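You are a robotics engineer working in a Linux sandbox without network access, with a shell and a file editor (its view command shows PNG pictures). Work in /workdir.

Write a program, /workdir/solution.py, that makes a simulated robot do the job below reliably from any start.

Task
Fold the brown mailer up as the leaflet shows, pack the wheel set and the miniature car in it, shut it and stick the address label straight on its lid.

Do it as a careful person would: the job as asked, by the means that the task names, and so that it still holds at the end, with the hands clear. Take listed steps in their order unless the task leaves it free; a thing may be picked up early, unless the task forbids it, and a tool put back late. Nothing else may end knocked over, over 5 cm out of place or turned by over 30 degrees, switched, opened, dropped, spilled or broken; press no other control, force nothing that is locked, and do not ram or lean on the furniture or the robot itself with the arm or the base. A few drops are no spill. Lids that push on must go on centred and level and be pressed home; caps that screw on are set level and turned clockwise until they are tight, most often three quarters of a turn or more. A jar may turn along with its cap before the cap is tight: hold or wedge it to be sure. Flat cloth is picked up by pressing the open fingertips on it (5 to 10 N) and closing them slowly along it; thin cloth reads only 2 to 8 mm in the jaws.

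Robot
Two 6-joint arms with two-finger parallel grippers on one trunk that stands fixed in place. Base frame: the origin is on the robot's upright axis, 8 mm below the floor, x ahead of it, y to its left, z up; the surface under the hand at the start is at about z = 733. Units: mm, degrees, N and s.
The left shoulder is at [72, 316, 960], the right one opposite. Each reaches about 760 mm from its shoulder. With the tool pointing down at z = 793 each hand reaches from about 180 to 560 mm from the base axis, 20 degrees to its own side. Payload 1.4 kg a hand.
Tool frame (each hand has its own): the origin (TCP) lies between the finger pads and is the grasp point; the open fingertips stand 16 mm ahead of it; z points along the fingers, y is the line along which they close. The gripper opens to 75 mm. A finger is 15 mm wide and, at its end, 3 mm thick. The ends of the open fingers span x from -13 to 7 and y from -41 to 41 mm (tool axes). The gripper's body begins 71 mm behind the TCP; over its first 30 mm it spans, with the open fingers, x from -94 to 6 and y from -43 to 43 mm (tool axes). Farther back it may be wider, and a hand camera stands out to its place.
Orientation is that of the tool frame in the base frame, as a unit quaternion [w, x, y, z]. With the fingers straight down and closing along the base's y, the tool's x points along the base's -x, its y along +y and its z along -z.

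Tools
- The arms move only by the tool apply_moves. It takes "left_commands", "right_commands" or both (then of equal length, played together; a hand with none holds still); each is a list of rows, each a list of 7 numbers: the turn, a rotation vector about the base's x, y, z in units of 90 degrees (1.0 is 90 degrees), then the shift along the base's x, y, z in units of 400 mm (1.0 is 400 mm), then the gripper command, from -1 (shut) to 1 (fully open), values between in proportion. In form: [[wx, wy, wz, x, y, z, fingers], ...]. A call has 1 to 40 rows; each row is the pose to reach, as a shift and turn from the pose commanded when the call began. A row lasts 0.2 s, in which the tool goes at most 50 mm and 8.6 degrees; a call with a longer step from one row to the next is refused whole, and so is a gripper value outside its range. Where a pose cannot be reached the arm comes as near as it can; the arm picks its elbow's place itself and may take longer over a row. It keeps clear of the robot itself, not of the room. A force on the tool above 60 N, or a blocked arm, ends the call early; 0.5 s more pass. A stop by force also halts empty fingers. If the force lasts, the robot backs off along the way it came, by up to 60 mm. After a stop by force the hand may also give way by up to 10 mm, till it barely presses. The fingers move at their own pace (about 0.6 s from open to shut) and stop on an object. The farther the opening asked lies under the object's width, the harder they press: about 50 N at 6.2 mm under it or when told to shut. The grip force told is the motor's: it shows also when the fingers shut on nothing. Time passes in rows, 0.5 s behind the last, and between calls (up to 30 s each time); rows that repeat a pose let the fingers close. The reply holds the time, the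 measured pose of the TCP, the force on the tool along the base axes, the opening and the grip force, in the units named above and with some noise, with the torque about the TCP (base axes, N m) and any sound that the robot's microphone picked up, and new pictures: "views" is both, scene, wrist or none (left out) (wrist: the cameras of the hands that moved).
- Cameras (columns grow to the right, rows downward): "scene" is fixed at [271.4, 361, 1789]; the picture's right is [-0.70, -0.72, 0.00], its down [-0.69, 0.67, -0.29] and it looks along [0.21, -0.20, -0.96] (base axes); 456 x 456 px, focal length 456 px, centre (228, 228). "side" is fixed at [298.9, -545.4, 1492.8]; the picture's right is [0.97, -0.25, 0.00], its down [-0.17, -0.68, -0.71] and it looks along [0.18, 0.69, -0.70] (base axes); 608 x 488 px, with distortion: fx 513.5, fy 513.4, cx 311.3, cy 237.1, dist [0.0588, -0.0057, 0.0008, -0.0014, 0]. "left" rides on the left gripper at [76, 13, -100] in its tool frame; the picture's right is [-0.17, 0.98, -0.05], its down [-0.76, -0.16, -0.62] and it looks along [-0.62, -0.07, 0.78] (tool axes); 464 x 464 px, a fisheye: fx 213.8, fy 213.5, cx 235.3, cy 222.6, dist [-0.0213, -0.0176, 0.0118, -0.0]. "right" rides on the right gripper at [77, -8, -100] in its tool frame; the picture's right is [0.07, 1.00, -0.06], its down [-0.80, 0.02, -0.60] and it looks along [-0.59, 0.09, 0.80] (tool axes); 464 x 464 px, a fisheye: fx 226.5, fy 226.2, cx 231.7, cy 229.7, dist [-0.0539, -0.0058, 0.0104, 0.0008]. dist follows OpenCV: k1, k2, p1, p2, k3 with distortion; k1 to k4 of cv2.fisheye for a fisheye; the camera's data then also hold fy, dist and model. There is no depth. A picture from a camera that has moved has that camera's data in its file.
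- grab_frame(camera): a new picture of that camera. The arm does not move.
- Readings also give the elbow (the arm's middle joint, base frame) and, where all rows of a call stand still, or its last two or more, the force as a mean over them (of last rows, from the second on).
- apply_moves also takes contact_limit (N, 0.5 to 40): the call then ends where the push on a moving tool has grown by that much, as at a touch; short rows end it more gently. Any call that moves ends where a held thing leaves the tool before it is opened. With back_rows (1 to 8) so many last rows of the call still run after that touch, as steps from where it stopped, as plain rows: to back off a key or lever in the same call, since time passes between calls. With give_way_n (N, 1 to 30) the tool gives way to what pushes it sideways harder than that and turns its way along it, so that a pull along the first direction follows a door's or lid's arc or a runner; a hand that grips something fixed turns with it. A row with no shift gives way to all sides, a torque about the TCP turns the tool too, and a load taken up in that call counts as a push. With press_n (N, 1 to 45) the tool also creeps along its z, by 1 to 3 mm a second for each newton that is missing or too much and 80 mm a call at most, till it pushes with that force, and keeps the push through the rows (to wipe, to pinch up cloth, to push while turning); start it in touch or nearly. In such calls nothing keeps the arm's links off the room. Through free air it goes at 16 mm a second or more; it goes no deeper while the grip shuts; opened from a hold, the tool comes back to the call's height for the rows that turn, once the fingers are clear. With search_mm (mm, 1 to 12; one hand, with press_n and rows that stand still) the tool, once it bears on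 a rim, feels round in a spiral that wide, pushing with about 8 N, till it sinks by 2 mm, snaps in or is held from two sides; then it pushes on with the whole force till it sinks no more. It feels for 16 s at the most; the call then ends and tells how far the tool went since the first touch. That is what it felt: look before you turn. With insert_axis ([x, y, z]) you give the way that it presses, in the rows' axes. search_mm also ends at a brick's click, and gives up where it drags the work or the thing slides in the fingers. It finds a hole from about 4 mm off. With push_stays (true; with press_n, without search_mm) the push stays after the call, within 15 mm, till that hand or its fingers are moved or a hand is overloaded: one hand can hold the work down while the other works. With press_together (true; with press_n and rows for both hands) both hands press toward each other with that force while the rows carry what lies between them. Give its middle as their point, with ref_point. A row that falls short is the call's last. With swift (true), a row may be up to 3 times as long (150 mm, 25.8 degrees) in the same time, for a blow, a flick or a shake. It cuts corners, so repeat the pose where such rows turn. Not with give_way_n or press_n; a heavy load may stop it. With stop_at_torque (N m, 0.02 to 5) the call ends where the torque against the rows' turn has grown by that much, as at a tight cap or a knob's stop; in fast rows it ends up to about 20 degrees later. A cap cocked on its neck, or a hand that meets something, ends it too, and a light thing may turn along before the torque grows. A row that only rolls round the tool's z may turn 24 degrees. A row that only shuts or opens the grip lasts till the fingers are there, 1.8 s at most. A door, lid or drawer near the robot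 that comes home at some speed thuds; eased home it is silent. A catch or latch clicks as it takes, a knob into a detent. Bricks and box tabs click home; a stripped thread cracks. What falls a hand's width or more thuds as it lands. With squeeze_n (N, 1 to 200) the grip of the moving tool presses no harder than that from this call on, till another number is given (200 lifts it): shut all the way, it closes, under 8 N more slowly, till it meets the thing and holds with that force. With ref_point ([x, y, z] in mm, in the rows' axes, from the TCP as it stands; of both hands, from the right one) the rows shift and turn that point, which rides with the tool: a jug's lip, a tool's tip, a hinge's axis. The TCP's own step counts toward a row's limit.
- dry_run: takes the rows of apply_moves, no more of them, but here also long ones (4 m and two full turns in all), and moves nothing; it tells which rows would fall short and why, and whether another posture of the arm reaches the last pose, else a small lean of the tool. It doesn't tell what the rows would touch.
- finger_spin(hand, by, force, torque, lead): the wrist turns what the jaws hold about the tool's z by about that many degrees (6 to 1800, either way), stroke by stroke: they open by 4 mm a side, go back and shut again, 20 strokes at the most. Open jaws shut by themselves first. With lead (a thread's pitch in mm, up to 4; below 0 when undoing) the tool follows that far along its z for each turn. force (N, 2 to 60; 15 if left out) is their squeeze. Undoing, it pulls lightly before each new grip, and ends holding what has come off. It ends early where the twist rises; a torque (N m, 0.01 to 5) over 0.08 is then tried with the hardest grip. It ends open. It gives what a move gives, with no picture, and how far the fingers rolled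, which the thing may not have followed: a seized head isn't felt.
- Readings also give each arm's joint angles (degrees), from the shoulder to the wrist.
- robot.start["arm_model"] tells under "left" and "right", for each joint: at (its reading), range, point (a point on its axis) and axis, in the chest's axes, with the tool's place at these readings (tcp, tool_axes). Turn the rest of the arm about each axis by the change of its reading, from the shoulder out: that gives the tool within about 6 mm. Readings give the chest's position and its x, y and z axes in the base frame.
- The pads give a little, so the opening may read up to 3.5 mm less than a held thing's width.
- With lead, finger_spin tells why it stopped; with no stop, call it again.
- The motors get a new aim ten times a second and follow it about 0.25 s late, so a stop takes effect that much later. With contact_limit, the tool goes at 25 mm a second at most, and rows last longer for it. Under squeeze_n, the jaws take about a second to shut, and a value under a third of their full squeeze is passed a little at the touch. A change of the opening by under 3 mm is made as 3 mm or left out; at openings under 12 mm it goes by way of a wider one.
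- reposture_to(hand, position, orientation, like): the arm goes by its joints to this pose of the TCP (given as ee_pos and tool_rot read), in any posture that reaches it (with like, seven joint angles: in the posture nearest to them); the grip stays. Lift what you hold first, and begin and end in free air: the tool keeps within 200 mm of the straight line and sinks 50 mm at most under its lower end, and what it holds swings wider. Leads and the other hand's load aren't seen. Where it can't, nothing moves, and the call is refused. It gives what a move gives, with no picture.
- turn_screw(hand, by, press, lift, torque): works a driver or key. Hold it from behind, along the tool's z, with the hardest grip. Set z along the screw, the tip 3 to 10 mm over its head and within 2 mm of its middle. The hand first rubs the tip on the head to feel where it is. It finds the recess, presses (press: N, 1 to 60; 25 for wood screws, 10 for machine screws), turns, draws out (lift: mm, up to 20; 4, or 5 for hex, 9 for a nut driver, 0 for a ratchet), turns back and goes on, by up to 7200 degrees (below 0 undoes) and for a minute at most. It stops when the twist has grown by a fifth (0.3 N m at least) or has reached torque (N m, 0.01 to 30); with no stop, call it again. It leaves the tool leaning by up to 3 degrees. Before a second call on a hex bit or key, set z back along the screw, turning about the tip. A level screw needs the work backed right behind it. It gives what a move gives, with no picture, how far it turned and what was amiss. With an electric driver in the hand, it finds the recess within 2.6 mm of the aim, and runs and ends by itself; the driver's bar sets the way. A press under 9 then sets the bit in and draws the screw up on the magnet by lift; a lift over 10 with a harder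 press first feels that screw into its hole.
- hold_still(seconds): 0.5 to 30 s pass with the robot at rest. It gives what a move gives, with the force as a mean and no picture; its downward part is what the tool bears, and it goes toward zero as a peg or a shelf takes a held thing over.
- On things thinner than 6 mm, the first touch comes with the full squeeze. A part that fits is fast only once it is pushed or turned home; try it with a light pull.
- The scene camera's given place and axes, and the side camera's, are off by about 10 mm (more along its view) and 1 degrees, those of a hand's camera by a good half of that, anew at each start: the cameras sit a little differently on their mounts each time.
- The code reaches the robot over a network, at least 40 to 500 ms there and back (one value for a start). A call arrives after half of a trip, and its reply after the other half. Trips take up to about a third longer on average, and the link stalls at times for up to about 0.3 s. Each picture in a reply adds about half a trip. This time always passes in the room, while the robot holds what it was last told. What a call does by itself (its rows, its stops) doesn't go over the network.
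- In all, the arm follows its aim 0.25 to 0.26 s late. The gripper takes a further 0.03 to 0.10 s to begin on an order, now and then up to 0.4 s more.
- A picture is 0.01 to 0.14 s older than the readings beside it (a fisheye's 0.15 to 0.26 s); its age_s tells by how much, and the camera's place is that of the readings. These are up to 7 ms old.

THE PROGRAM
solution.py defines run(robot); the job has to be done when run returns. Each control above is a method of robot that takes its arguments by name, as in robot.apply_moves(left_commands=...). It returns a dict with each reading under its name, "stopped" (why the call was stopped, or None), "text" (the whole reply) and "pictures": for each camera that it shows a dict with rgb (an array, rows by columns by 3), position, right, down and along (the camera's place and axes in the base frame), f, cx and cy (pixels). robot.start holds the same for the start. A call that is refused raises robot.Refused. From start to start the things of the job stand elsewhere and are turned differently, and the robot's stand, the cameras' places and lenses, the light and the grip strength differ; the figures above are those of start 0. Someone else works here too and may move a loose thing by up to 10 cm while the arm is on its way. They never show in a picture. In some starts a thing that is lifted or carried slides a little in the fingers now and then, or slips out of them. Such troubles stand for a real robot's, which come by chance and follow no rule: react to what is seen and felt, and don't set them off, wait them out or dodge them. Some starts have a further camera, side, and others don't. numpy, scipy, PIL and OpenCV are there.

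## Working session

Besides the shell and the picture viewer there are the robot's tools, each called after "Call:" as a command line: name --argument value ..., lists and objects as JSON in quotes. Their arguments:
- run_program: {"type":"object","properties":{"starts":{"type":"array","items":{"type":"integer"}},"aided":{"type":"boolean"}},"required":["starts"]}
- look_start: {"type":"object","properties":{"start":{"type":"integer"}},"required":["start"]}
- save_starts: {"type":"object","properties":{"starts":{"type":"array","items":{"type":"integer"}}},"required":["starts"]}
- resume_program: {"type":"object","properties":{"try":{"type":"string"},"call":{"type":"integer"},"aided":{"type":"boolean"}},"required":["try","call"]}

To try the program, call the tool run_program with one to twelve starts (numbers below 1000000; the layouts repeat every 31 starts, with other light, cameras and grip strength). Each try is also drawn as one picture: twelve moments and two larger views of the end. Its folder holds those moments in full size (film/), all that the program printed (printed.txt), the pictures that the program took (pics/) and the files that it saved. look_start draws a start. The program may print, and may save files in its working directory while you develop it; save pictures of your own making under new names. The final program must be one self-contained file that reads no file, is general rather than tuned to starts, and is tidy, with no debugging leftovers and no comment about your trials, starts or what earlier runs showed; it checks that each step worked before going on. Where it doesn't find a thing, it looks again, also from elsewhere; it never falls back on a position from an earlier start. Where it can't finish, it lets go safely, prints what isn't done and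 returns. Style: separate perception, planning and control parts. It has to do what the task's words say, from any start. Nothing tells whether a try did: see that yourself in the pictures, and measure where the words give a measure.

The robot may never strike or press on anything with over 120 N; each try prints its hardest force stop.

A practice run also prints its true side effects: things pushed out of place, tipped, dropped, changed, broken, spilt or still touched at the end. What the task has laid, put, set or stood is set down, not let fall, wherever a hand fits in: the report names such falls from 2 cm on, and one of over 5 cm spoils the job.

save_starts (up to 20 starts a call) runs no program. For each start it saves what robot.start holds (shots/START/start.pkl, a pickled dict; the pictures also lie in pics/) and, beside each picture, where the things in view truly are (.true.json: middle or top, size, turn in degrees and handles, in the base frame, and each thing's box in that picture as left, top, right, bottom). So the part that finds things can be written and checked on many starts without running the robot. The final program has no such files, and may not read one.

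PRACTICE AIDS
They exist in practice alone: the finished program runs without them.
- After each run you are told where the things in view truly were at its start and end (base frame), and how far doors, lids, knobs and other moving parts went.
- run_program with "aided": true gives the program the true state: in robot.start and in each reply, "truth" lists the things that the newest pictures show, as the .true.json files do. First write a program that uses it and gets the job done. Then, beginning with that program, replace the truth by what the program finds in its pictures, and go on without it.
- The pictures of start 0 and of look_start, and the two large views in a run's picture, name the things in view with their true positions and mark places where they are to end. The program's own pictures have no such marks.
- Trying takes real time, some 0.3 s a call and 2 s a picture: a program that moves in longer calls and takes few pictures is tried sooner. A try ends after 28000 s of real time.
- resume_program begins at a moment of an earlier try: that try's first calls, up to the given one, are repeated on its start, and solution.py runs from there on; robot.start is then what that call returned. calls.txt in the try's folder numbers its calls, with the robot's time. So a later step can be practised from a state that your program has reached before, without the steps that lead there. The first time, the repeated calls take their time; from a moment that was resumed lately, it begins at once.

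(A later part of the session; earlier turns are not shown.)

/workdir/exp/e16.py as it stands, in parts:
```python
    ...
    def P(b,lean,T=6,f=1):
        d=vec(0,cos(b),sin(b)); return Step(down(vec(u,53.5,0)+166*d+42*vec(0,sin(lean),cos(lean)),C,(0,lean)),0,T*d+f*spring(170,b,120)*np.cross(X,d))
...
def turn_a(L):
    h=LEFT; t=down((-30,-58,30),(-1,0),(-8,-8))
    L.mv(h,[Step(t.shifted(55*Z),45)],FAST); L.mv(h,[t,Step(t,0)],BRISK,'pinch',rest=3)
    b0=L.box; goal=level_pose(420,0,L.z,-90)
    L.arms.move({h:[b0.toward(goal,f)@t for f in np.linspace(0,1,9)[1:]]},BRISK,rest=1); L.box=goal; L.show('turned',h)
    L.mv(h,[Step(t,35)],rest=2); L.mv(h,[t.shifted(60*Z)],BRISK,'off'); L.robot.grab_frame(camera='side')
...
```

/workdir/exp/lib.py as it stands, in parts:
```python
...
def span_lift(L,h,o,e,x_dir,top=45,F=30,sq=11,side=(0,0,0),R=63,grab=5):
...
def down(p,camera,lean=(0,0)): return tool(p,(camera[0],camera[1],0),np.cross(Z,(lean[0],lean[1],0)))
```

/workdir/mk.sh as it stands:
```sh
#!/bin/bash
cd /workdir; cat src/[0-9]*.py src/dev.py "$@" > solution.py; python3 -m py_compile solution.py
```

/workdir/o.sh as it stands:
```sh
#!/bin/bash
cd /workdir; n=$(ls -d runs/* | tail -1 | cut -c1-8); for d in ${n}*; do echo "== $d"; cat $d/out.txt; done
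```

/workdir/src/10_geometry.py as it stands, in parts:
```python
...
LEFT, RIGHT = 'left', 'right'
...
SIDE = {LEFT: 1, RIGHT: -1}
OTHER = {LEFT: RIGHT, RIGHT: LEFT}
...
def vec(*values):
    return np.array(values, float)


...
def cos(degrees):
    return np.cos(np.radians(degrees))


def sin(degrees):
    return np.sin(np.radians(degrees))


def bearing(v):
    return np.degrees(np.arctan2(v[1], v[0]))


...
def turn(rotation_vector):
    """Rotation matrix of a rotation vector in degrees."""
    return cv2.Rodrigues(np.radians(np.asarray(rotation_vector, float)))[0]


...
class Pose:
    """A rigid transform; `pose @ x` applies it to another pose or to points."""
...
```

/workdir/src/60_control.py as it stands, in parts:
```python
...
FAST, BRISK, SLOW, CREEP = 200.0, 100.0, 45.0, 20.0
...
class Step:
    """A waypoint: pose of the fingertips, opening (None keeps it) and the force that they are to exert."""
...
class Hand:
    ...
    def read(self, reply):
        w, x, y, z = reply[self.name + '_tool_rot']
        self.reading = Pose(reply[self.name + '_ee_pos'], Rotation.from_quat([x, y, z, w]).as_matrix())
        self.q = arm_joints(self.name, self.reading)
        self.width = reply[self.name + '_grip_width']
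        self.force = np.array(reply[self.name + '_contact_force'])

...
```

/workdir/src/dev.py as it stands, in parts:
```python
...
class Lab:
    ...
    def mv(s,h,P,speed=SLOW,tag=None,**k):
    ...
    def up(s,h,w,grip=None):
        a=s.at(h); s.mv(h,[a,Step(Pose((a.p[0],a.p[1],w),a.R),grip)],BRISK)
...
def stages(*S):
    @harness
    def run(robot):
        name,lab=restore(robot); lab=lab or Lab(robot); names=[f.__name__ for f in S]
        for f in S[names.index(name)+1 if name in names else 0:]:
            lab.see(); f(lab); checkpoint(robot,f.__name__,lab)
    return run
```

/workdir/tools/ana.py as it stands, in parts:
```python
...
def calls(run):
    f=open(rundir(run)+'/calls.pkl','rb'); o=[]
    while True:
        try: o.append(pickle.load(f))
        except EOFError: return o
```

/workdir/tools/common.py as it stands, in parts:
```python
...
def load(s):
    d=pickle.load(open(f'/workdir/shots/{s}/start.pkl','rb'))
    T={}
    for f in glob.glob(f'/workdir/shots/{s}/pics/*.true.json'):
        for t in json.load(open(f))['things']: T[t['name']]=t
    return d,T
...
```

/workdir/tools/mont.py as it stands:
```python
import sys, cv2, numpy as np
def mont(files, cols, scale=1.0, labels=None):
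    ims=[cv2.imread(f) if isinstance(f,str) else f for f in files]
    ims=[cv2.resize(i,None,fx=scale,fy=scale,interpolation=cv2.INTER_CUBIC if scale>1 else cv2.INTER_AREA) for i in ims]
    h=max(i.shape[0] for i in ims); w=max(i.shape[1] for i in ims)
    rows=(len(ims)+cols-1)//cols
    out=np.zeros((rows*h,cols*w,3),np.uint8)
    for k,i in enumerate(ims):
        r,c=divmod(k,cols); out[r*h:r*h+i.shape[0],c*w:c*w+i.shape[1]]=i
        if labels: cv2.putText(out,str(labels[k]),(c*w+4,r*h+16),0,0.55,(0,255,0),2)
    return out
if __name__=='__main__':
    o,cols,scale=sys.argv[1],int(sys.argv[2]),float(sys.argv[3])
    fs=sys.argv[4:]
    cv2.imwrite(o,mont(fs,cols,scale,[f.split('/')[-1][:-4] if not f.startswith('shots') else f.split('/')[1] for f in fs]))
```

Call:
resume_program --try "021_start8" --call 21 --aided true

```text
start 8: the program ran to its end; ended at 118 s after 25 calls; force stops 0; side effects: none; picture: runs/027_start8/film.png
truly, at the start (base frame, mm): brown mailer middle [442.0, -12.0, 719.0], turned -100.0 degrees; wheel set middle [705.0, 207.0, 727.0], turned -59.0 degrees; brown mailer inside top [446.0, -13.0, 721.0], turned -100.0 degrees; miniature car middle [430.0, 376.0, 728.0], turned 141.0 degrees; address label middle [439.0, -373.0, 793.0], turned -86.0 degrees; brown mailer left front ear middle [378.0, 109.0, 719.0], turned to -0.0 degrees (shut 90.0, open 0.0); brown mailer right front ear middle [341.0, -105.0, 719.0], turned to -0.0 degrees (shut 90.0, open 0.0); brown mailer left inner wall middle [474.0, 174.0, 719.0], turned to 0.0 degrees (shut 90.0, open 0.0); brown mailer left wall top middle [469.0, 140.0, 719.0], turned to 0.0 degrees (shut 90.0, open 0.0); brown mailer left outer wall middle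 [463.0, 106.0, 719.0], turned to -0.0 degrees (shut 90.0, open 0.0); brown mailer right wall top middle [416.0, -165.0, 719.0], turned to 0.0 degrees (shut 90.0, open 0.0); brown mailer right outer wall middle [422.0, -131.0, 719.0], turned to -0.0 degrees (shut 90.0, open 0.0); brown mailer right inner wall middle [410.0, -199.0, 719.0], turned to 0.0 degrees (shut 90.0, open 0.0); brown mailer front wall middle [359.0, 2.0, 719.0], turned to 0.0 degrees (shut 90.0, open 0.0); brown mailer right back ear middle [506.0, -134.0, 719.0], turned to 0.0 degrees (shut 90.0, open 0.0); brown mailer left back ear middle [543.0, 80.0, 719.0], turned to 0.0 degrees (shut 90.0, open 0.0)
truly, at the end (base frame, mm): brown mailer middle [394.0, -3.0, 720.0], turned -1.0 degrees; wheel set middle [705.0, 207.0, 727.0], turned -59.0 degrees; brown mailer inside top [394.0, 1.0, 721.0], turned -1.0 degrees; miniature car middle [430.0, 376.0, 728.0], turned 141.0 degrees; address label middle [439.0, -373.0, 793.0], turned -86.0 degrees; brown mailer front wall middle [393.0, -63.0, 750.0], turned to 78.6 degrees (shut 90.0, open 0.0); brown mailer left front ear middle [285.0, -61.0, 749.0], turned to -1.2 degrees (shut 90.0, open 0.0); brown mailer back wall middle [396.0, 59.0, 750.0], turned to 74.8 degrees (shut 90.0, open 0.0); brown mailer left outer wall middle [274.0, -1.0, 719.0], turned to -0.5 degrees (shut 90.0, open 0.0); brown mailer lid middle [396.0, 80.0, 831.0], turned to 1.3 degrees (shut 90.0, open 0.0); brown mailer left lid wing middle [296.0, 81.0, 831.0], turned to 0.4 degrees (shut 90.0, open 0.0); brown mailer left back ear middle [287.0, 61.0, 749.0], turned to -0.3 degrees (shut 90.0, open 0.0); brown mailer right front ear middle [502.0, -65.0, 749.0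], turned to -1.2 degrees (shut 90.0, open 0.0); brown mailer left wall top middle [240.0, 0.0, 719.0], turned to -0.0 degrees (shut 90.0, open 0.0); brown mailer tuck flap middle [396.0, 105.0, 905.0], turned to -14.5 degrees (shut 90.0, open 0.0); brown mailer left inner wall middle [205.0, 1.0, 719.0], turned to 0.0 degrees (shut 90.0, open 0.0)
truly, parts that move: brown mailer left front ear turns from 90 (shut) to 0 (open) degrees: -0 at the start, -3 to -0 on the way, -1.2 at the end; brown mailer right front ear turns from 90 (shut) to 0 (open) degrees: -0 at the start, -3 to -0 on the way, -1.2 at the end; brown mailer left inner wall turns from 90 (shut) to 0 (open) degrees: 0 at the start, 0 to 0 on the way, 0 at the end; brown mailer left wall top turns from 90 (shut) to 0 (open) degrees: 0 at the start, 0 to 0 on the way, -0 at the end; brown mailer left outer wall turns from 90 (shut) to 0 (open) degrees: -0 at the start, -0.5 to -0 on the way, -0.5 at the end; brown mailer right wall top turns from 90 (shut) to 0 (open) degrees: 0 at the start, 0 to 0.2 on the way, 0.1 at the end; brown mailer right outer wall turns from 90 (shut) to 0 (open) degrees: -0 at the start, -0 to -0 on the way, -0 at the end; brown mailer right inner wall turns from 90 (shut) to 0 (open) degrees: 0 at the start, 0 to 0 on the way, 0 at the end
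```

```bash
cd /workdir && ./o.sh; d=$(ls -d runs/* | tail -1); python3 tools/mont.py v/a.png 3 1 $d/pics/*side.png
```

```text
== runs/027_start8
resumed lifts 021_start8 0.40
#25 hold r [  7 -20   0] e[-3  0 -3] F[  1   1 -36] w0 box [394, -3, 719] -1 t0 F=16 flap=16
#26 under l [-31 251  31] e[-1  4 -2] F[ 3  0 -1] w22 box [394, -3, 719] -1 t0 B=2 F=16 lid=2 flap=23
#27 pinch l [-30 250  29] e[ 0 -3  3] F[ 0  2 -1] w2 box [394, -3, 719] -1 t0 F=16 lid=3 flap=34
#28 90 l [-29  79 200] e[ 1  6 -3] F[ 0 -2  7] w2 box [394, -3, 719] -1 t0 B=84 F=16 lid=4 flap=-24
#29 140 l [-30 -61 153] e[0 6 5] F[ 0 -6  0] w2 box [394, -3, 719] -1 t0 B=134 F=16 lid=3 flap=-55
#31 back l [-29  85 202] e[ 1 -5 -3] F[-1  4  0] w2 box [394, -3, 719] -1 t0 B=80 F=16 lid=2 flap=-3
#32 released l [-31  91 264] e[-1  1 -1] F[1 0 1] w50 box [394, -3, 719] -1 t0 B=75 F=16 lid=1 flap=-14
== checkpoint back call 32 t=84
#38 hold l [-52  16   2] e[-2  2 -1] F[ -1  -2 -27] w0 box [394, -3, 719] -1 t0 B=75 F=16 lid=1
#40 90 r [ 48 -62  43] e[ 3 -5 -2] F[ 2  5 -1] w0 box [394, -3, 719] -1 t0 B=75 F=83 lid=1
#41 145 r [ 46 -24  31] e[ 1 -5  3] F[ 1  3 -4] w0 box [394, -3, 719] -1 t0 B=75 F=136 lfe=-3 rfe=-3
#42 released r [ 46 -81  40] e[1 0 1] F[-1  0  0] w0 box [394, -3, 719] -1 t0 B=75 F=79 lid=1 lfe=-1 rfe=-1
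== checkpoint front call 44 t=116
#46 ['left hand out of reach, approached as far as the arm can: row 1 (row 1: the arm would meet the other arm; short by 18.0 mm and 0.0 degrees)']
Traceback (most recent call last):
  File "solution.py", line 345, in run
    try: body(Tap(robot))
         ~~~~^^^^^^^^^^^^
  File "solution.py", line 405, in run
    lab.see(); f(lab); checkpoint(robot,f.__name__,lab)
               ~^^^^^
  File "solution.py", line 465, in turn_a
    L.mv(h,[Step(t.shifted(55*Z),45)],FAST); L.mv(h,[t,Step(t,0)],BRISK,'pinch',rest=3)
                                             ~~~~^^^^^^^^^^^^^^^^^^^^^^^^^^^^^^^^^^^^^^
  File "solution.py", line 392, in mv
    r=s.arms.move(out,speed,**k)
  File "solution.py", line 278, in move
    reply = self.play(commands[first - 1], commands[first:first + MAX_ROWS], options)
  File "solution.py", line 310, in play
    raise Failure('a hand could not reach its place')
<run_path>.Failure: a hand could not reach its place
```

```bash
cd /workdir
python3 - <<'EOF'
s=open('/workdir/exp/e16.py').read()
s=s.replace("    h=LEFT; t=down((-30,-58,30)","    L.mv(RIGHT,[down((-50,-330,160),(-1,0))],FAST)\n    h=LEFT; t=down((-30,-58,30)")
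open('/workdir/exp/e16.py','w').write(s)
EOF
./mk.sh exp/lib.py exp/e16.py
```

```text
(no output)
```

Call:
resume_program --try "027_start8" --call 44 --aided true

```text
start 8: the program ran to its end; ended at 181 s after 23 calls; force stops 0; side effects: swap box is still touched; picture: runs/028_start8/film.png
truly, at the start (base frame, mm): brown mailer middle [442.0, -12.0, 719.0], turned -100.0 degrees; wheel set middle [705.0, 207.0, 727.0], turned -59.0 degrees; brown mailer inside top [446.0, -13.0, 721.0], turned -100.0 degrees; miniature car middle [430.0, 376.0, 728.0], turned 141.0 degrees; address label middle [439.0, -373.0, 793.0], turned -86.0 degrees; brown mailer left front ear middle [378.0, 109.0, 719.0], turned to -0.0 degrees (shut 90.0, open 0.0); brown mailer right front ear middle [341.0, -105.0, 719.0], turned to -0.0 degrees (shut 90.0, open 0.0); brown mailer left inner wall middle [474.0, 174.0, 719.0], turned to 0.0 degrees (shut 90.0, open 0.0); brown mailer left wall top middle [469.0, 140.0, 719.0], turned to 0.0 degrees (shut 90.0, open 0.0); brown mailer left outer wall middle [463.0, 106.0, 719.0], turned to -0.0 degrees (shut 90.0, open 0.0); brown mailer right wall top middle [416.0, -165.0, 719.0], turned to 0.0 degrees (shut 90.0, open 0.0); brown mailer right outer wall middle [422.0, -131.0, 719.0], turned to -0.0 degrees (shut 90.0, open 0.0); brown mailer right inner wall middle [410.0, -199.0, 719.0], turned to 0.0 degrees (shut 90.0, open 0.0); brown mailer front wall middle [359.0, 2.0, 719.0], turned to 0.0 degrees (shut 90.0, open 0.0); brown mailer right back ear middle [506.0, -134.0, 719.0], turned to 0.0 degrees (shut 90.0, open 0.0); brown mailer left back ear middle [543.0, 80.0, 719.0], turned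 to 0.0 degrees (shut 90.0, open 0.0)
truly, at the end (base frame, mm): brown mailer middle [420.0, -4.0, 719.0], turned -89.0 degrees; wheel set middle [705.0, 207.0, 727.0], turned -59.0 degrees; brown mailer inside top [424.0, -4.0, 721.0], turned -89.0 degrees; miniature car middle [430.0, 376.0, 728.0], turned 141.0 degrees; address label middle [439.0, -373.0, 793.0], turned -86.0 degrees; brown mailer left wall top middle [416.0, 151.0, 720.0], turned to -0.0 degrees (shut 90.0, open 0.0); brown mailer left outer wall middle [417.0, 116.0, 720.0], turned to 0.7 degrees (shut 90.0, open 0.0); brown mailer right outer wall middle [422.0, -124.0, 720.0], turned to 0.0 degrees (shut 90.0, open 0.0); brown mailer right front ear middle [357.0, -114.0, 747.0], turned to -1.2 degrees (shut 90.0, open 0.0); brown mailer left front ear middle [375.0, 86.0, 756.0], turned to 75.6 degrees (shut 90.0, open 0.0); brown mailer left inner wall middle [415.0, 185.0, 721.0], turned to 0.0 degrees (shut 90.0, open 0.0); brown mailer left back ear middle [465.0, 91.0, 756.0], turned to 68.9 degrees (shut 90.0, open 0.0); brown mailer right wall top middle [423.0, -159.0, 720.0], turned to 0.1 degrees (shut 90.0, open 0.0); brown mailer right back ear middle [489.0, -111.0, 746.0], turned to -0.4 degrees (shut 90.0, open 0.0); brown mailer front wall middle [355.0, -5.0, 749.0], turned to 69.3 degrees (shut 90.0, open 0.0); brown mailer right inner wall middle [424.0, -193.0, 720.0], turned to -0.0 degrees (shut 90.0, open 0.0)
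truly, parts that move: brown mailer left front ear turns from 90 (shut) to 0 (open) degrees: -0 at the start, -3 to 153.2 on the way, 75.6 at the end; brown mailer right front ear turns from 90 (shut) to 0 (open) degrees: -0 at the start, -3 to -0 on the way, -1.2 at the end; brown mailer left inner wall turns from 90 (shut) to 0 (open) degrees: 0 at the start, 0 to 0 on the way, 0 at the end; brown mailer left wall top turns from 90 (shut) to 0 (open) degrees: 0 at the start, 0 to 0 on the way, -0 at the end; brown mailer left outer wall turns from 90 (shut) to 0 (open) degrees: -0 at the start, -0.5 to 0.8 on the way, 0.7 at the end; brown mailer right wall top turns from 90 (shut) to 0 (open) degrees: 0 at the start, 0 to 0.2 on the way, 0.1 at the end; brown mailer right outer wall turns from 90 (shut) to 0 (open) degrees: -0 at the start, -0 to -0 on the way, 0 at the end; brown mailer right inner wall turns from 90 (shut) to 0 (open) degrees: 0 at the start, 0 to 0 on the way, -0 at the end
```

```bash
cd /workdir && ./o.sh; d=$(ls -d runs/* | tail -1); python3 tools/mont.py v/a.png 3 1 $d/pics/*side.png
```

```text
== runs/028_start8
resumed front 027_start8 0.10
#47 pinch l [-31 -57  32] e[-1  1  2] F[-2  1 -3] w2 box [393, -2, 720] 0 t0 B=74 F=82 lid=1 lfe=-1 rfe=-1
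#48 turned l [-26 -58  33] e[4 0 3] F[-1  0  2] w2 box [419, -4, 720] -89 t0 B=71 F=82 lfe=-1 rfe=-1
#50 off l [-28 -58  88] e[ 2  0 -2] F[0 1 1] w35 box [419, -4, 719] -89 t0 B=71 F=79 lfe=-1 rfe=-1
== checkpoint turn_a call 50 t=129
#56 hold r [ 73 -15   3] e[ 3 -5 -2] F[ -3   1 -26] w0 box [419, -4, 719] -89 t0 B=71 F=79 lfe=-1 rfe=-1
#59 ear 90 l [-94 -23  15] e[-1 -6 -3] F[ 2  3 -1] w0 box [419, -4, 719] -89 t0 F=86 lfe=88 rfe=-1
#60 ear 150 l [-56 -37  17] e[ 0 -7 -1] F[2 1 0] w0 box [419, -4, 719] -89 t0 B=71 F=70 lfe=153 rfe=-1
#61 off l [-132   10   19] e[0 0 1] F[ 0  2 -1] w0 box [420, -4, 719] -89 t0 F=70 lfe=89 rfe=-1
#64 ear 90 l [-93  18  19] e[1 1 1] F[ 0 -2  2] w0 box [420, -4, 719] -89 t0 F=70 lbe=89 lfe=89 rfe=-1
#65 ear 150 l [-51  39  27] e[4 9 9] F[ 1  0 -1] w0 box [420, -4, 719] -89 t0 B=66 F=70 lbe=148 lfe=89 rfe=-1
#66 off l [-132  -11   16] e[ 0 -1 -2] F[ 0 -1  1] w0 box [420, -4, 719] -89 t0 F=69 lbe=69 lfe=76 rfe=-1
== checkpoint ears_l call 66 t=180
```

```bash
cd /workdir && cat tools/ana.py; python3 - <<'EOF'
import pickle,numpy as np
np.set_printoptions(precision=1,suppress=True)
f=open('runs/028_start8/calls.pkl','rb'); C=[]
while 1:
    try: C.append(pickle.load(f))
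    except EOFError: break
for n,kw,r in C[-3:]:
    print(n,r['left_joint angles'] if 'left_joint angles' in r else list(r), r['left_ee_pos'], np.array(kw['left_commands'][-1][3:6])*400)
print(C[-2][2]['text'])
EOF
ls runs/028_start8/film; python3 tools/mont.py v/a.png 3 1 runs/028_start8/pics/*side.png
```

```text
import glob,sys
for _f in sorted(glob.glob('/workdir/src/[0-9]*.py'))+['/workdir/src/dev.py']: exec(compile(open(_f).read(),_f,'exec'))
sys.path.insert(0,'/workdir/tools')
from mont import mont
def rundir(run): return sorted(glob.glob(f'/workdir/runs/{run}*'))[-1]
def calls(run):
    f=open(rundir(run)+'/calls.pkl','rb'); o=[]
    while True:
        try: o.append(pickle.load(f))
        except EOFError: return o
apply_moves [30.4, 37.0, 0.0, 123.7, -14.7, 96.8, 103.3] [446.4, 46.9, 763.0] [ 24.  -42.3   6.9]
apply_moves [10.4, 36.2, 0.0, 128.0, -2.3, 68.1, 88.4] [400.6, 133.2, 751.7] [-49.1  90.1 -10.1]
00_50s.png
01_64s.png
02_70s.png
03_84s.png
04_90s.png
05_107s.png
06_113s.png
07_129s.png
08_136s.png
09_156s.png
10_168s.png
11_181s.pngTraceback (most recent call last):
  File "<stdin>", line 8, in <module>
KeyError: 'left_ee_pos'
```

View /workdir/runs/028_start8/film.png

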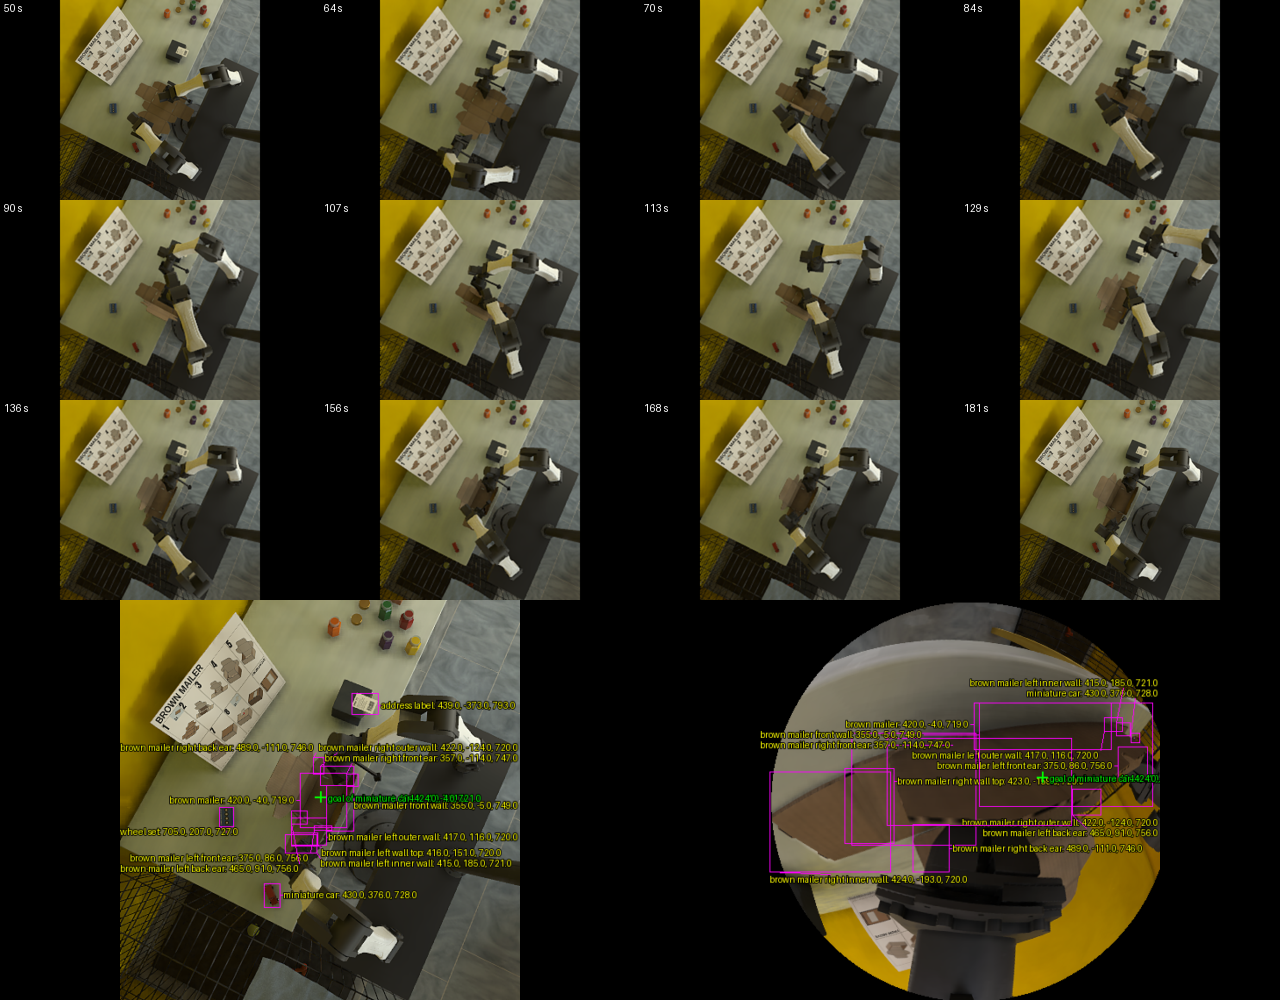

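```bash
cd /workdir && cat > exp/e17.py <<'EOF'
def ears_l(L): pass
def side_lift(L,h):
    g=-SIDE[h]; L.up(h,70); span_lift(L,h,(158.1*g,0,0),(g,0,0),(0,-1,0),42,R=62,side=np.cross(Z,(0,-15,0)))
def side_roll(L,h):
    g=-SIDE[h]; tilt=turn(np.cross(Z,(0,-20,0)))
    def S(s,w,lean,grip=0,f=(0,0)):
        Rl=turn(np.cross(Z,(g*lean,0,0))); return Step(Pose(vec(g*(88.3+s),-5,w)+Rl@vec(g,0,0)*grip/2,Rl@tilt@down(Z,(0,-1)).R),grip,(g*f[0],0,f[1]))
    def AB(a,b,f=(0,0)): d=vec(*b)-a; return S(*a,-bearing(d),min(75,np.hypot(*d)),f)
    L.mv(h,[S(150,45,45)],FAST); L.mv(h,[S(145,6,45),S(124,6,45)],SLOW,'under')
    for x in ((116,32,62),(102,60,72),(78,85,72),(45,102,68),(10,108,60)): L.mv(h,[S(*x,f=(-x[1]/150,x[0]/150))],SLOW,'up')
    for a,b in (((-10,104),(22,55)),((-30,95),(5,45)),((-45,80),(3,40)),((-50,60),(3,35)),((-42,35),(3,25)),((-25,22),(3,20))): L.mv(h,[AB(a,b)],SLOW,'roll',rest=1)
    L.mv(h,[S(-3.3,20,0)],SLOW,'shut',rest=5); L.robot.grab_frame(camera=OTHER[h])
    L.mv(h,[S(-23.3,20,0,40)],SLOW,'open',rest=5)
def lift_l(L): side_lift(L,LEFT)
def roll_l(L): side_roll(L,LEFT)
run=stages(ears_l,lift_l,roll_l)
EOF
./mk.sh exp/lib.py exp/e17.py
```

```text
(no output)
```

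Call:
resume_program --try "028_start8" --call 66 --aided true

```text
start 8: the program ran to its end; ended at 227 s after 24 calls; force stops 0; side effects: swap box is still touched; swap box left inner is still touched; picture: runs/029_start8/film.png
truly, at the start (base frame, mm): brown mailer middle [442.0, -12.0, 719.0], turned -100.0 degrees; wheel set middle [705.0, 207.0, 727.0], turned -59.0 degrees; brown mailer inside top [446.0, -13.0, 721.0], turned -100.0 degrees; miniature car middle [430.0, 376.0, 728.0], turned 141.0 degrees; address label middle [439.0, -373.0, 793.0], turned -86.0 degrees; brown mailer left front ear middle [378.0, 109.0, 719.0], turned to -0.0 degrees (shut 90.0, open 0.0); brown mailer right front ear middle [341.0, -105.0, 719.0], turned to -0.0 degrees (shut 90.0, open 0.0); brown mailer left inner wall middle [474.0, 174.0, 719.0], turned to 0.0 degrees (shut 90.0, open 0.0); brown mailer left wall top middle [469.0, 140.0, 719.0], turned to 0.0 degrees (shut 90.0, open 0.0); brown mailer left outer wall middle [463.0, 106.0, 719.0], turned to -0.0 degrees (shut 90.0, open 0.0); brown mailer right wall top middle [416.0, -165.0, 719.0], turned to 0.0 degrees (shut 90.0, open 0.0); brown mailer right outer wall middle [422.0, -131.0, 719.0], turned to -0.0 degrees (shut 90.0, open 0.0); brown mailer right inner wall middle [410.0, -199.0, 719.0], turned to 0.0 degrees (shut 90.0, open 0.0); brown mailer front wall middle [359.0, 2.0, 719.0], turned to 0.0 degrees (shut 90.0, open 0.0); brown mailer right back ear middle [506.0, -134.0, 719.0], turned to 0.0 degrees (shut 90.0, open 0.0); brown mailer left back ear middle [543.0, 80.0, 719.0], turned to 0.0 degrees (shut 90.0, open 0.0)
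truly, at the end (base frame, mm): brown mailer middle [420.0, -4.0, 719.0], turned -89.0 degrees; wheel set middle [705.0, 207.0, 727.0], turned -59.0 degrees; brown mailer inside top [424.0, -4.0, 721.0], turned -89.0 degrees; miniature car middle [430.0, 376.0, 728.0], turned 141.0 degrees; address label middle [439.0, -373.0, 793.0], turned -86.0 degrees; brown mailer left inner wall middle [418.0, 63.0, 765.0], turned to 118.8 degrees (shut 90.0, open 0.0); brown mailer left wall top middle [418.0, 84.0, 786.0], turned to 22.1 degrees (shut 90.0, open 0.0); brown mailer left outer wall middle [418.0, 85.0, 751.0], turned to 89.5 degrees (shut 90.0, open 0.0); brown mailer left front ear middle [375.0, 81.0, 756.0], turned to 89.3 degrees (shut 90.0, open 0.0); brown mailer right outer wall middle [422.0, -124.0, 720.0], turned to 0.0 degrees (shut 90.0, open 0.0); brown mailer left back ear middle [462.0, 83.0, 757.0], turned to 89.3 degrees (shut 90.0, open 0.0); brown mailer right front ear middle [357.0, -114.0, 747.0], turned to -1.2 degrees (shut 90.0, open 0.0); brown mailer right wall top middle [423.0, -158.0, 720.0], turned to 0.1 degrees (shut 90.0, open 0.0); brown mailer right back ear middle [488.0, -111.0, 747.0], turned to -0.3 degrees (shut 90.0, open 0.0); brown mailer front wall middle [355.0, -5.0, 749.0], turned to 68.6 degrees (shut 90.0, open 0.0); brown mailer back wall middle [486.0, -2.0, 748.0], turned to 65.7 degrees (shut 90.0, open 0.0)
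truly, parts that move: brown mailer left front ear turns from 90 (shut) to 0 (open) degrees: -0 at the start, -1.2 to 153.2 on the way, 89.3 at the end; brown mailer right front ear turns from 90 (shut) to 0 (open) degrees: -0 at the start, -1.2 to -0 on the way, -1.2 at the end; brown mailer left inner wall turns from 90 (shut) to 0 (open) degrees: 0 at the start, 0 to 126.7 on the way, 118.8 at the end; brown mailer left wall top turns from 90 (shut) to 0 (open) degrees: 0 at the start, -3.8 to 32.3 on the way, 22.1 at the end; brown mailer left outer wall turns from 90 (shut) to 0 (open) degrees: -0 at the start, -0.5 to 96.8 on the way, 89.5 at the end; brown mailer right wall top turns from 90 (shut) to 0 (open) degrees: 0 at the start, 0 to 0.1 on the way, 0.1 at the end; brown mailer right outer wall turns from 90 (shut) to 0 (open) degrees: -0 at the start, -0 to -0 on the way, 0 at the end; brown mailer right inner wall turns from 90 (shut) to 0 (open) degrees: 0 at the start, 0 to 0 on the way, -0 at the end
```

```bash
cd /workdir && ./o.sh
```

```text
== runs/029_start8
resumed ears_l 028_start8 0.10
#70 shut l [-188   -3    0] e[-3 -3 -2] F[  0   1 -11] w67 box [420, -4, 719] -89 t0 F=69 lbe=69 lfe=76 rfe=-1
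#71 rolled l [-187   -5   22] e[-9 -5 -2] F[ 11   2 -34] w47 box [420, -4, 719] -89 t0 F=69 lbe=62 lfe=80 lT=1 lI=37 rfe=-1
#74 off l [-196    0   54] e[-2  0 -2] F[0 1 2] w75 box [420, -4, 719] -89 t0 F=69 lbe=69 lfe=80 lT=-2 lI=10 rfe=-1
== checkpoint lift_l call 74 t=199
#76 under l [-220   -3    2] e[-8  2 -4] F[ 5 -2  2] w0 box [420, -4, 719] -89 t0 B=69 F=69 lT=-2 lI=7 rfe=-1
#77 up l [-204   -2   33] e[0 3 1] F[ 1  2 -2] w0 box [420, -4, 719] -89 t0 B=69 F=69 lfe=80 lO=7 lT=5 lI=21 rfe=-1
#78 up l [-191   -4   58] e[-1  1 -2] F[1 1 0] w0 box [420, -4, 719] -89 t0 B=69 F=69 lfe=80 lO=18 lT=7 lI=24 rfe=-1
#79 up l [-167   -4   84] e[-1  1 -1] F[ 1 -1  1] w0 box [420, -4, 719] -89 t0 F=69 lbe=69 lfe=80 lO=32 lT=10 lI=30 rfe=-1
#80 up l [-133   -6  103] e[ 0 -1  1] F[ 1 -1  2] w0 box [420, -4, 719] -89 t0 F=69 lbe=71 lfe=80 lO=52 lT=10 lI=29 rfe=-1
#81 up l [-98  -5 109] e[0 0 1] F[1 2 0] w0 box [420, -4, 719] -89 t0 F=69 lbe=81 lfe=82 lO=72 lT=9 lI=27 rfe=-1
#82 roll l [-92  -2  86] e[2 3 6] F[ 0  1 -2] w59 box [420, -4, 719] -89 t0 F=69 lbe=86 lfe=86 lO=82 lT=9 lI=29 rfe=-1
#83 roll l [-73  -2  78] e[2 3 8] F[ 1  2 -2] w62 box [420, -4, 719] -89 t0 F=69 lbe=91 lfe=91 lO=91 lT=11 lI=32 rfe=-1
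#84 roll l [-63  -1  69] e[5 4 9] F[ 0  2 -1] w62 box [420, -4, 719] -89 t0 F=69 lbe=104 lfe=107 lO=96 lT=16 lI=43 rfe=-1
#85 roll l [-62  -1  54] e[3 4 6] F[ 2  2 -3] w59 box [420, -4, 719] -89 t0 B=66 F=69 lbe=106 lfe=109 lO=97 lT=17 lI=72 rfe=-1
#86 roll l [-65   0  36] e[3 5 6] F[ 1  1 -2] w46 box [420, -4, 719] -89 t0 B=66 F=69 lbe=103 lfe=105 lO=95 lT=15 lI=109 rfe=-1
#87 roll l [-74   0  33] e[ 3  5 12] F[ 1  2 -6] w30 box [420, -4, 719] -89 t0 B=66 F=69 lbe=90 lfe=90 lO=90 lT=18 lI=127 rfe=-1
#88 shut l [-78   0  32] e[ 7  5 12] F[ 0  2 -4] w23 box [420, -4, 719] -89 t0 B=66 F=69 lbe=90 lfe=90 lO=90 lT=32 lI=122 rfe=-1
#90 open l [-76   2  32] e[ 9  7 12] F[ 0  0 -3] w40 box [420, -4, 719] -89 t0 B=66 F=69 lbe=89 lfe=89 lO=90 lT=22 lI=119 rfe=-1
== checkpoint roll_l call 90 t=226
```

```bash
cd /workdir && ls runs/029_start8/pics runs/029_start8; python3 - <<'EOF'
import cv2,glob,numpy as np
im=cv2.imread(glob.glob('runs/029_start8/pics/*right.png')[0]); im=(255*(im/255.)**.55).astype(np.uint8)
cv2.imwrite('v/a.png',cv2.resize(im[100:330,234:],None,fx=3,fy=3,interpolation=cv2.INTER_CUBIC))
exec(open('tools/ana.py').read())
C=calls('029')
for t in C[-1][2]['truth']:
    if 'left' in t['name']: print({k:v for k,v in t.items() if k not in('box','boxes')})
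EOF
```

```text
runs/029_start8:
calls.pkl
calls.txt
ck_198.70_410.2_-85.5.pkl
ck_226.40_413.5_-85.3.pkl
film
film.png
out.txt
pics
printed.txt
solution.py

runs/029_start8/pics:
122_right.json
122_right.png
{'name': 'brown mailer left inner wall', 'centre': [418.0, 63.0, 765.0], 'handles': [[418.0, 48.0, 747.0]], 'moves': 'turns', 'axis': [1.0, 0.02, 0.0], 'pivot': [418.0, 83.0, 789.0], 'now': 118.8, 'shut_open': [90.0, 0.0]}
{'name': 'brown mailer left wall top', 'centre': [418.0, 84.0, 786.0], 'moves': 'turns', 'axis': [1.0, 0.02, 0.0], 'pivot': [418.0, 85.0, 782.0], 'now': 22.1, 'shut_open': [90.0, 0.0]}
{'name': 'brown mailer left outer wall', 'centre': [418.0, 85.0, 751.0], 'moves': 'turns', 'axis': [1.0, 0.02, 0.0], 'pivot': [418.0, 85.0, 720.0], 'now': 89.5, 'shut_open': [90.0, 0.0]}
{'name': 'brown mailer left front ear', 'centre': [375.0, 81.0, 756.0], 'handles': [[393.0, 81.0, 759.0]], 'moves': 'turns', 'axis': [0.36, 0.01, -0.93], 'pivot': [352.0, 80.0, 750.0], 'now': 89.3, 'shut_open': [90.0, 0.0]}
{'name': 'brown mailer left back ear', 'centre': [462.0, 83.0, 757.0], 'handles': [[444.0, 82.0, 761.0]], 'moves': 'turns', 'axis': [0.41, 0.01, 0.91], 'pivot': [484.0, 83.0, 749.0], 'now': 89.3, 'shut_open': [90.0, 0.0]}
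```

View /workdir/v/a.png

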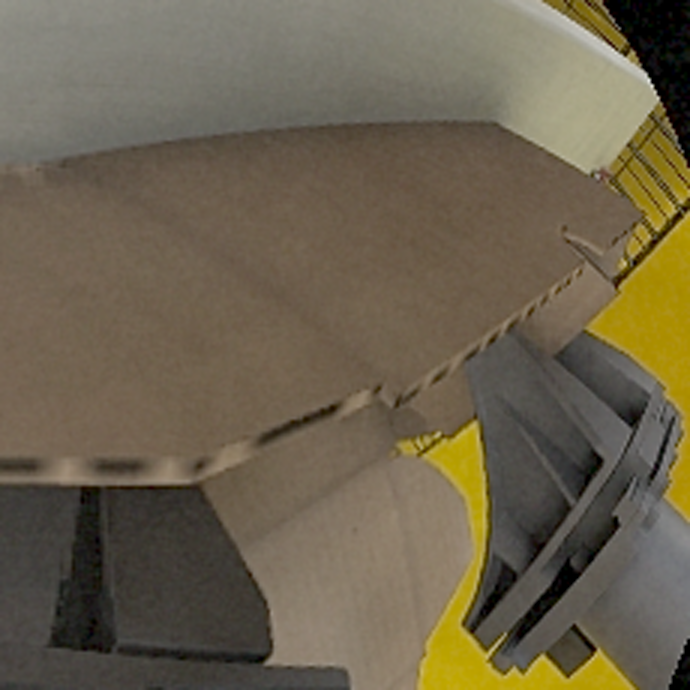

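```bash
cd /workdir && python3 - <<'EOF'
s=open('/workdir/exp/e17.py').read()
a=s.index("    for x in ((116"); b=s.index("    L.mv(h,[S(-3.3")
s=s[:a]+"""    L.mv(h,[S(*x,f=(-x[1]/150,x[0]/150)) for x in ((116,32,62),(102,60,72),(78,85,72),(45,102,68),(10,108,60))],SLOW,'up')
    for p in range(15,166,15):
        r=np.interp(p,[0,90,180],[40,35,38]); c=vec(np.interp(p,[0,90,180],[4,2,-6]),np.interp(p,[0,90,180],[68,64,60]))
        L.mv(h,[AB(c+r*vec(-sin(p),cos(p)),(np.interp(p,[15,45,150],[25,8,4]),np.interp(p,[15,90,165],[50,38,22])),(-3*cos(p),-3*sin(p)))],SLOW,'roll %d'%p,rest=1)
"""+s[b:]
s=s.replace("; L.robot.grab_frame(camera=OTHER[h])","")
open('/workdir/exp/e17.py','w').write(s)
EOF
./mk.sh exp/lib.py exp/e17.py
```

```text
(no output)
```

Call:
resume_program --try "029_start8" --call 74 --aided true

```text
start 8: the program ran to its end; ended at 229 s after 16 calls; force stops 0; side effects: swap box is still touched; swap box left inner is still touched; picture: runs/030_start8/film.png
truly, at the start (base frame, mm): brown mailer middle [442.0, -12.0, 719.0], turned -100.0 degrees; wheel set middle [705.0, 207.0, 727.0], turned -59.0 degrees; brown mailer inside top [446.0, -13.0, 721.0], turned -100.0 degrees; miniature car middle [430.0, 376.0, 728.0], turned 141.0 degrees; address label middle [439.0, -373.0, 793.0], turned -86.0 degrees; brown mailer left front ear middle [378.0, 109.0, 719.0], turned to -0.0 degrees (shut 90.0, open 0.0); brown mailer right front ear middle [341.0, -105.0, 719.0], turned to -0.0 degrees (shut 90.0, open 0.0); brown mailer left inner wall middle [474.0, 174.0, 719.0], turned to 0.0 degrees (shut 90.0, open 0.0); brown mailer left wall top middle [469.0, 140.0, 719.0], turned to 0.0 degrees (shut 90.0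, open 0.0); brown mailer left outer wall middle [463.0, 106.0, 719.0], turned to -0.0 degrees (shut 90.0, open 0.0); brown mailer right wall top middle [416.0, -165.0, 719.0], turned to 0.0 degrees (shut 90.0, open 0.0); brown mailer right outer wall middle [422.0, -131.0, 719.0], turned to -0.0 degrees (shut 90.0, open 0.0); brown mailer right inner wall middle [410.0, -199.0, 719.0], turned to 0.0 degrees (shut 90.0, open 0.0); brown mailer front wall middle [359.0, 2.0, 719.0], turned to 0.0 degrees (shut 90.0, open 0.0); brown mailer right back ear middle [506.0, -134.0, 719.0], turned to 0.0 degrees (shut 90.0, open 0.0); brown mailer left back ear middle [543.0, 80.0, 719.0], turned to 0.0 degrees (shut 90.0, open 0.0)
truly, at the end (base frame, mm): brown mailer middle [420.0, -4.0, 719.0], turned -89.0 degrees; wheel set middle [705.0, 207.0, 727.0], turned -59.0 degrees; brown mailer inside top [424.0, -4.0, 721.0], turned -89.0 degrees; miniature car middle [430.0, 376.0, 728.0], turned 141.0 degrees; address label middle [439.0, -373.0, 793.0], turned -86.0 degrees; brown mailer left inner wall middle [418.0, 64.0, 764.0], turned to 118.4 degrees (shut 90.0, open 0.0); brown mailer left outer wall middle [418.0, 85.0, 751.0], turned to 89.7 degrees (shut 90.0, open 0.0); brown mailer left wall top middle [418.0, 83.0, 786.0], turned to 26.0 degrees (shut 90.0, open 0.0); brown mailer left front ear middle [376.0, 81.0, 756.0], turned to 89.4 degrees (shut 90.0, open 0.0); brown mailer right outer wall middle [422.0, -124.0, 719.0], turned to 0.0 degrees (shut 90.0, open 0.0); brown mailer left back ear middle [462.0, 83.0, 757.0], turned to 89.4 degrees (shut 90.0, open 0.0); brown mailer right front ear middle [357.0, -114.0, 747.0], turned to -1.2 degrees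 (shut 90.0, open 0.0); brown mailer right wall top middle [423.0, -158.0, 720.0], turned to 0.1 degrees (shut 90.0, open 0.0); brown mailer right back ear middle [488.0, -111.0, 747.0], turned to -0.3 degrees (shut 90.0, open 0.0); brown mailer front wall middle [355.0, -5.0, 749.0], turned to 69.1 degrees (shut 90.0, open 0.0); brown mailer back wall middle [486.0, -2.0, 748.0], turned to 66.1 degrees (shut 90.0, open 0.0)
truly, parts that move: brown mailer left front ear turns from 90 (shut) to 0 (open) degrees: -0 at the start, -0 to 96.8 on the way, 89.4 at the end; brown mailer right front ear turns from 90 (shut) to 0 (open) degrees: -0 at the start, -1.2 to -0 on the way, -1.2 at the end; brown mailer left inner wall turns from 90 (shut) to 0 (open) degrees: 0 at the start, 0 to 125.9 on the way, 118.4 at the end; brown mailer left wall top turns from 90 (shut) to 0 (open) degrees: 0 at the start, -3.8 to 37.3 on the way, 26 at the end; brown mailer left outer wall turns from 90 (shut) to 0 (open) degrees: -0 at the start, -0 to 92.6 on the way, 89.7 at the end; brown mailer right wall top turns from 90 (shut) to 0 (open) degrees: 0 at the start, 0 to 0.1 on the way, 0.1 at the end; brown mailer right outer wall turns from 90 (shut) to 0 (open) degrees: -0 at the start, -0 to -0 on the way, 0 at the end; brown mailer right inner wall turns from 90 (shut) to 0 (open) degrees: 0 at the start, 0 to 0 on the way, -0 at the end
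```

```bash
cd /workdir && ./o.sh
```

```text
== runs/030_start8
resumed lift_l 029_start8 0.20
#76 under l [-220   -4    2] e[-7  1 -4] F[4 0 0] w0 box [420, -4, 719] -89 t0 B=69 F=69 lfe=80 lT=-2 lI=8 rfe=-1
#77 up l [-98  -5 109] e[0 0 1] F[1 0 2] w0 box [420, -4, 719] -89 t0 F=69 lbe=81 lfe=82 lO=72 lT=9 lI=27 rfe=-1
#78 roll 15 l [-92  -5  84] e[6 0 7] F[ 1  0 -4] w64 box [420, -4, 719] -89 t0 F=69 lbe=86 lfe=86 lO=82 lT=9 lI=29 rfe=-1
#79 roll 30 l [-82  -6  80] e[ 7 -1  6] F[ 0  0 -1] w61 box [420, -4, 719] -89 t0 F=69 lbe=88 lfe=88 lO=87 lT=10 lI=30 rfe=-1
#80 roll 45 l [-76  -6  74] e[ 5 -1  6] F[ 1  1 -2] w57 box [420, -4, 719] -89 t0 F=69 lbe=91 lfe=91 lO=91 lT=11 lI=33 rfe=-1
#81 roll 60 l [-71  -5  69] e[6 0 6] F[ 0  1 -3] w54 box [420, -4, 719] -89 t0 F=69 lbe=96 lfe=97 lO=93 lT=16 lI=40 rfe=-1
#82 roll 75 l [-71  -5  61] e[5 0 4] F[-1 -1 -2] w52 box [420, -4, 719] -89 t0 F=69 lbe=95 lfe=96 lO=92 lT=17 lI=60 rfe=-1
#83 roll 90 l [-74  -5  50] e[ 1  0 -1] F[ 0  0 -2] w49 box [420, -4, 719] -89 t0 F=69 lbe=91 lfe=92 lO=91 lT=16 lI=87 rfe=-1
#84 roll 105 l [-78  -6  42] e[-4 -1 -3] F[ 1  0 -3] w43 box [420, -4, 719] -89 t0 F=69 lbe=90 lfe=90 lO=90 lT=16 lI=113 rfe=-1
#85 roll 120 l [-79  -5  37] e[-4  0 -1] F[ 1  1 -2] w39 box [420, -4, 719] -89 t0 F=69 lbe=90 lfe=90 lO=90 lT=14 lI=125 rfe=-1
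#86 roll 135 l [-78  -4  37] e[-1  1  4] F[ 0  1 -4] w34 box [420, -4, 719] -89 t0 F=69 lbe=90 lfe=90 lO=90 lT=15 lI=126 rfe=-1
#87 roll 150 l [-77  -3  35] e[2 2 8] F[-1  2 -8] w28 box [420, -4, 719] -89 t0 F=69 lbe=90 lfe=90 lO=90 lT=19 lI=126 rfe=-1
#88 roll 165 l [-79  -3  34] e[ 4  2 11] F[-2  3 -9] w24 box [420, -4, 719] -89 t0 F=69 lbe=90 lfe=90 lO=90 lT=27 lI=123 rfe=-1
#89 shut l [-79  -5  34] e[ 6  0 14] F[ 4  3 -9] w21 box [420, -4, 719] -89 t0 F=69 lbe=90 lfe=89 lO=90 lT=37 lI=119 rfe=-1
#90 open l [-76  -1  29] e[9 4 9] F[-1  0 -2] w40 box [420, -4, 719] -89 t0 B=66 F=69 lbe=89 lfe=89 lO=90 lT=26 lI=118 rfe=-1
== checkpoint roll_l call 90 t=229
```

```bash
cd /workdir && python3 - <<'EOF'
s=open('/workdir/exp/e17.py').read()
a=s.index("    for p in range(15,166"); b=s.index("def lift_l")
s=s[:a]+"""    P=[]
    for p in range(15,136,15):
        r=np.interp(p,[0,90,180],[40,36,42]); c=vec(np.interp(p,[0,90,135],[4,2,-2]),np.interp(p,[0,90,135],[68,66,68]))
        P.append(AB(c+r*vec(-sin(p),cos(p)),(np.interp(p,[15,45,135],[25,8,4]),np.interp(p,[15,90,135],[50,30,15])),(-3*cos(p),-3*sin(p))))
    L.mv(h,P,SLOW,'roll',rest=1)
    def Q(lean,gap): t=S(2-gap*cos(lean),15+gap*sin(lean),lean,gap); t.grip=0; return t
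    L.arms[h].step.grip=0
    for lean in (36,30,24,18,12,6,0): L.mv(h,[Q(lean,9.7+48*sin(lean))],SLOW,'lean %d'%lean,rest=1,squeeze_n=15)
    L.mv(h,[Q(0,9.7)],SLOW,'shut',rest=10,squeeze_n=200)
    L.mv(h,[S(-23.3,20,0,40)],SLOW,'open',rest=5)
"""+s[b:]
open('/workdir/exp/e17.py','w').write(s)
EOF
./mk.sh exp/lib.py exp/e17.py
```

```text
(no output)
```

Call:
resume_program --try "029_start8" --call 74 --aided true

```text
start 8: the program ran to its end; ended at 230 s after 13 calls; force stops 0; side effects: swap box is still touched; swap box left inner is still touched; picture: runs/031_start8/film.png
truly, at the start (base frame, mm): brown mailer middle [442.0, -12.0, 719.0], turned -100.0 degrees; wheel set middle [705.0, 207.0, 727.0], turned -59.0 degrees; brown mailer inside top [446.0, -13.0, 721.0], turned -100.0 degrees; miniature car middle [430.0, 376.0, 728.0], turned 141.0 degrees; address label middle [439.0, -373.0, 793.0], turned -86.0 degrees; brown mailer left front ear middle [378.0, 109.0, 719.0], turned to -0.0 degrees (shut 90.0, open 0.0); brown mailer right front ear middle [341.0, -105.0, 719.0], turned to -0.0 degrees (shut 90.0, open 0.0); brown mailer left inner wall middle [474.0, 174.0, 719.0], turned to 0.0 degrees (shut 90.0, open 0.0); brown mailer left wall top middle [469.0, 140.0, 719.0], turned to 0.0 degrees (shut 90.0, open 0.0); brown mailer left outer wall middle [463.0, 106.0, 719.0], turned to -0.0 degrees (shut 90.0, open 0.0); brown mailer right wall top middle [416.0, -165.0, 719.0], turned to 0.0 degrees (shut 90.0, open 0.0); brown mailer right outer wall middle [422.0, -131.0, 719.0], turned to -0.0 degrees (shut 90.0, open 0.0); brown mailer right inner wall middle [410.0, -199.0, 719.0], turned to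 0.0 degrees (shut 90.0, open 0.0); brown mailer front wall middle [359.0, 2.0, 719.0], turned to 0.0 degrees (shut 90.0, open 0.0); brown mailer right back ear middle [506.0, -134.0, 719.0], turned to 0.0 degrees (shut 90.0, open 0.0); brown mailer left back ear middle [543.0, 80.0, 719.0], turned to 0.0 degrees (shut 90.0, open 0.0)
truly, at the end (base frame, mm): brown mailer middle [420.0, -4.0, 719.0], turned -89.0 degrees; wheel set middle [705.0, 207.0, 727.0], turned -59.0 degrees; brown mailer inside top [424.0, -4.0, 721.0], turned -89.0 degrees; miniature car middle [430.0, 376.0, 728.0], turned 141.0 degrees; address label middle [439.0, -373.0, 793.0], turned -86.0 degrees; brown mailer left inner wall middle [418.0, 62.0, 765.0], turned to 109.8 degrees (shut 90.0, open 0.0); brown mailer left wall top middle [418.0, 84.0, 786.0], turned to 30.9 degrees (shut 90.0, open 0.0); brown mailer left outer wall middle [418.0, 85.0, 751.0], turned to 88.9 degrees (shut 90.0, open 0.0); brown mailer left front ear middle [376.0, 81.0, 756.0], turned to 89.0 degrees (shut 90.0, open 0.0); brown mailer right outer wall middle [422.0, -124.0, 720.0], turned to 0.0 degrees (shut 90.0, open 0.0); brown mailer left back ear middle [462.0, 83.0, 757.0], turned to 89.0 degrees (shut 90.0, open 0.0); brown mailer right front ear middle [357.0, -114.0, 747.0], turned to -1.2 degrees (shut 90.0, open 0.0); brown mailer right wall top middle [423.0, -159.0, 720.0], turned to 0.1 degrees (shut 90.0, open 0.0); brown mailer right back ear middle [488.0, -111.0, 747.0], turned to -0.3 degrees (shut 90.0, open 0.0); brown mailer front wall middle [355.0, -5.0, 749.0], turned to 69.1 degrees (shut 90.0, open 0.0); brown mailer back wall middle [486.0, -2.0, 748.0], turned to 66.2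 degrees (shut 90.0, open 0.0)
truly, parts that move: brown mailer left front ear turns from 90 (shut) to 0 (open) degrees: -0 at the start, -0 to 90.3 on the way, 89 at the end; brown mailer right front ear turns from 90 (shut) to 0 (open) degrees: -0 at the start, -1.2 to -0 on the way, -1.2 at the end; brown mailer left inner wall turns from 90 (shut) to 0 (open) degrees: 0 at the start, 0 to 128 on the way, 109.8 at the end; brown mailer left wall top turns from 90 (shut) to 0 (open) degrees: 0 at the start, -1.8 to 40.2 on the way, 30.9 at the end; brown mailer left outer wall turns from 90 (shut) to 0 (open) degrees: -0 at the start, -0 to 90.5 on the way, 88.9 at the end; brown mailer right wall top turns from 90 (shut) to 0 (open) degrees: 0 at the start, 0 to 0.1 on the way, 0.1 at the end; brown mailer right outer wall turns from 90 (shut) to 0 (open) degrees: -0 at the start, -0 to -0 on the way, 0 at the end; brown mailer right inner wall turns from 90 (shut) to 0 (open) degrees: 0 at the start, 0 to 0 on the way, -0 at the end
```

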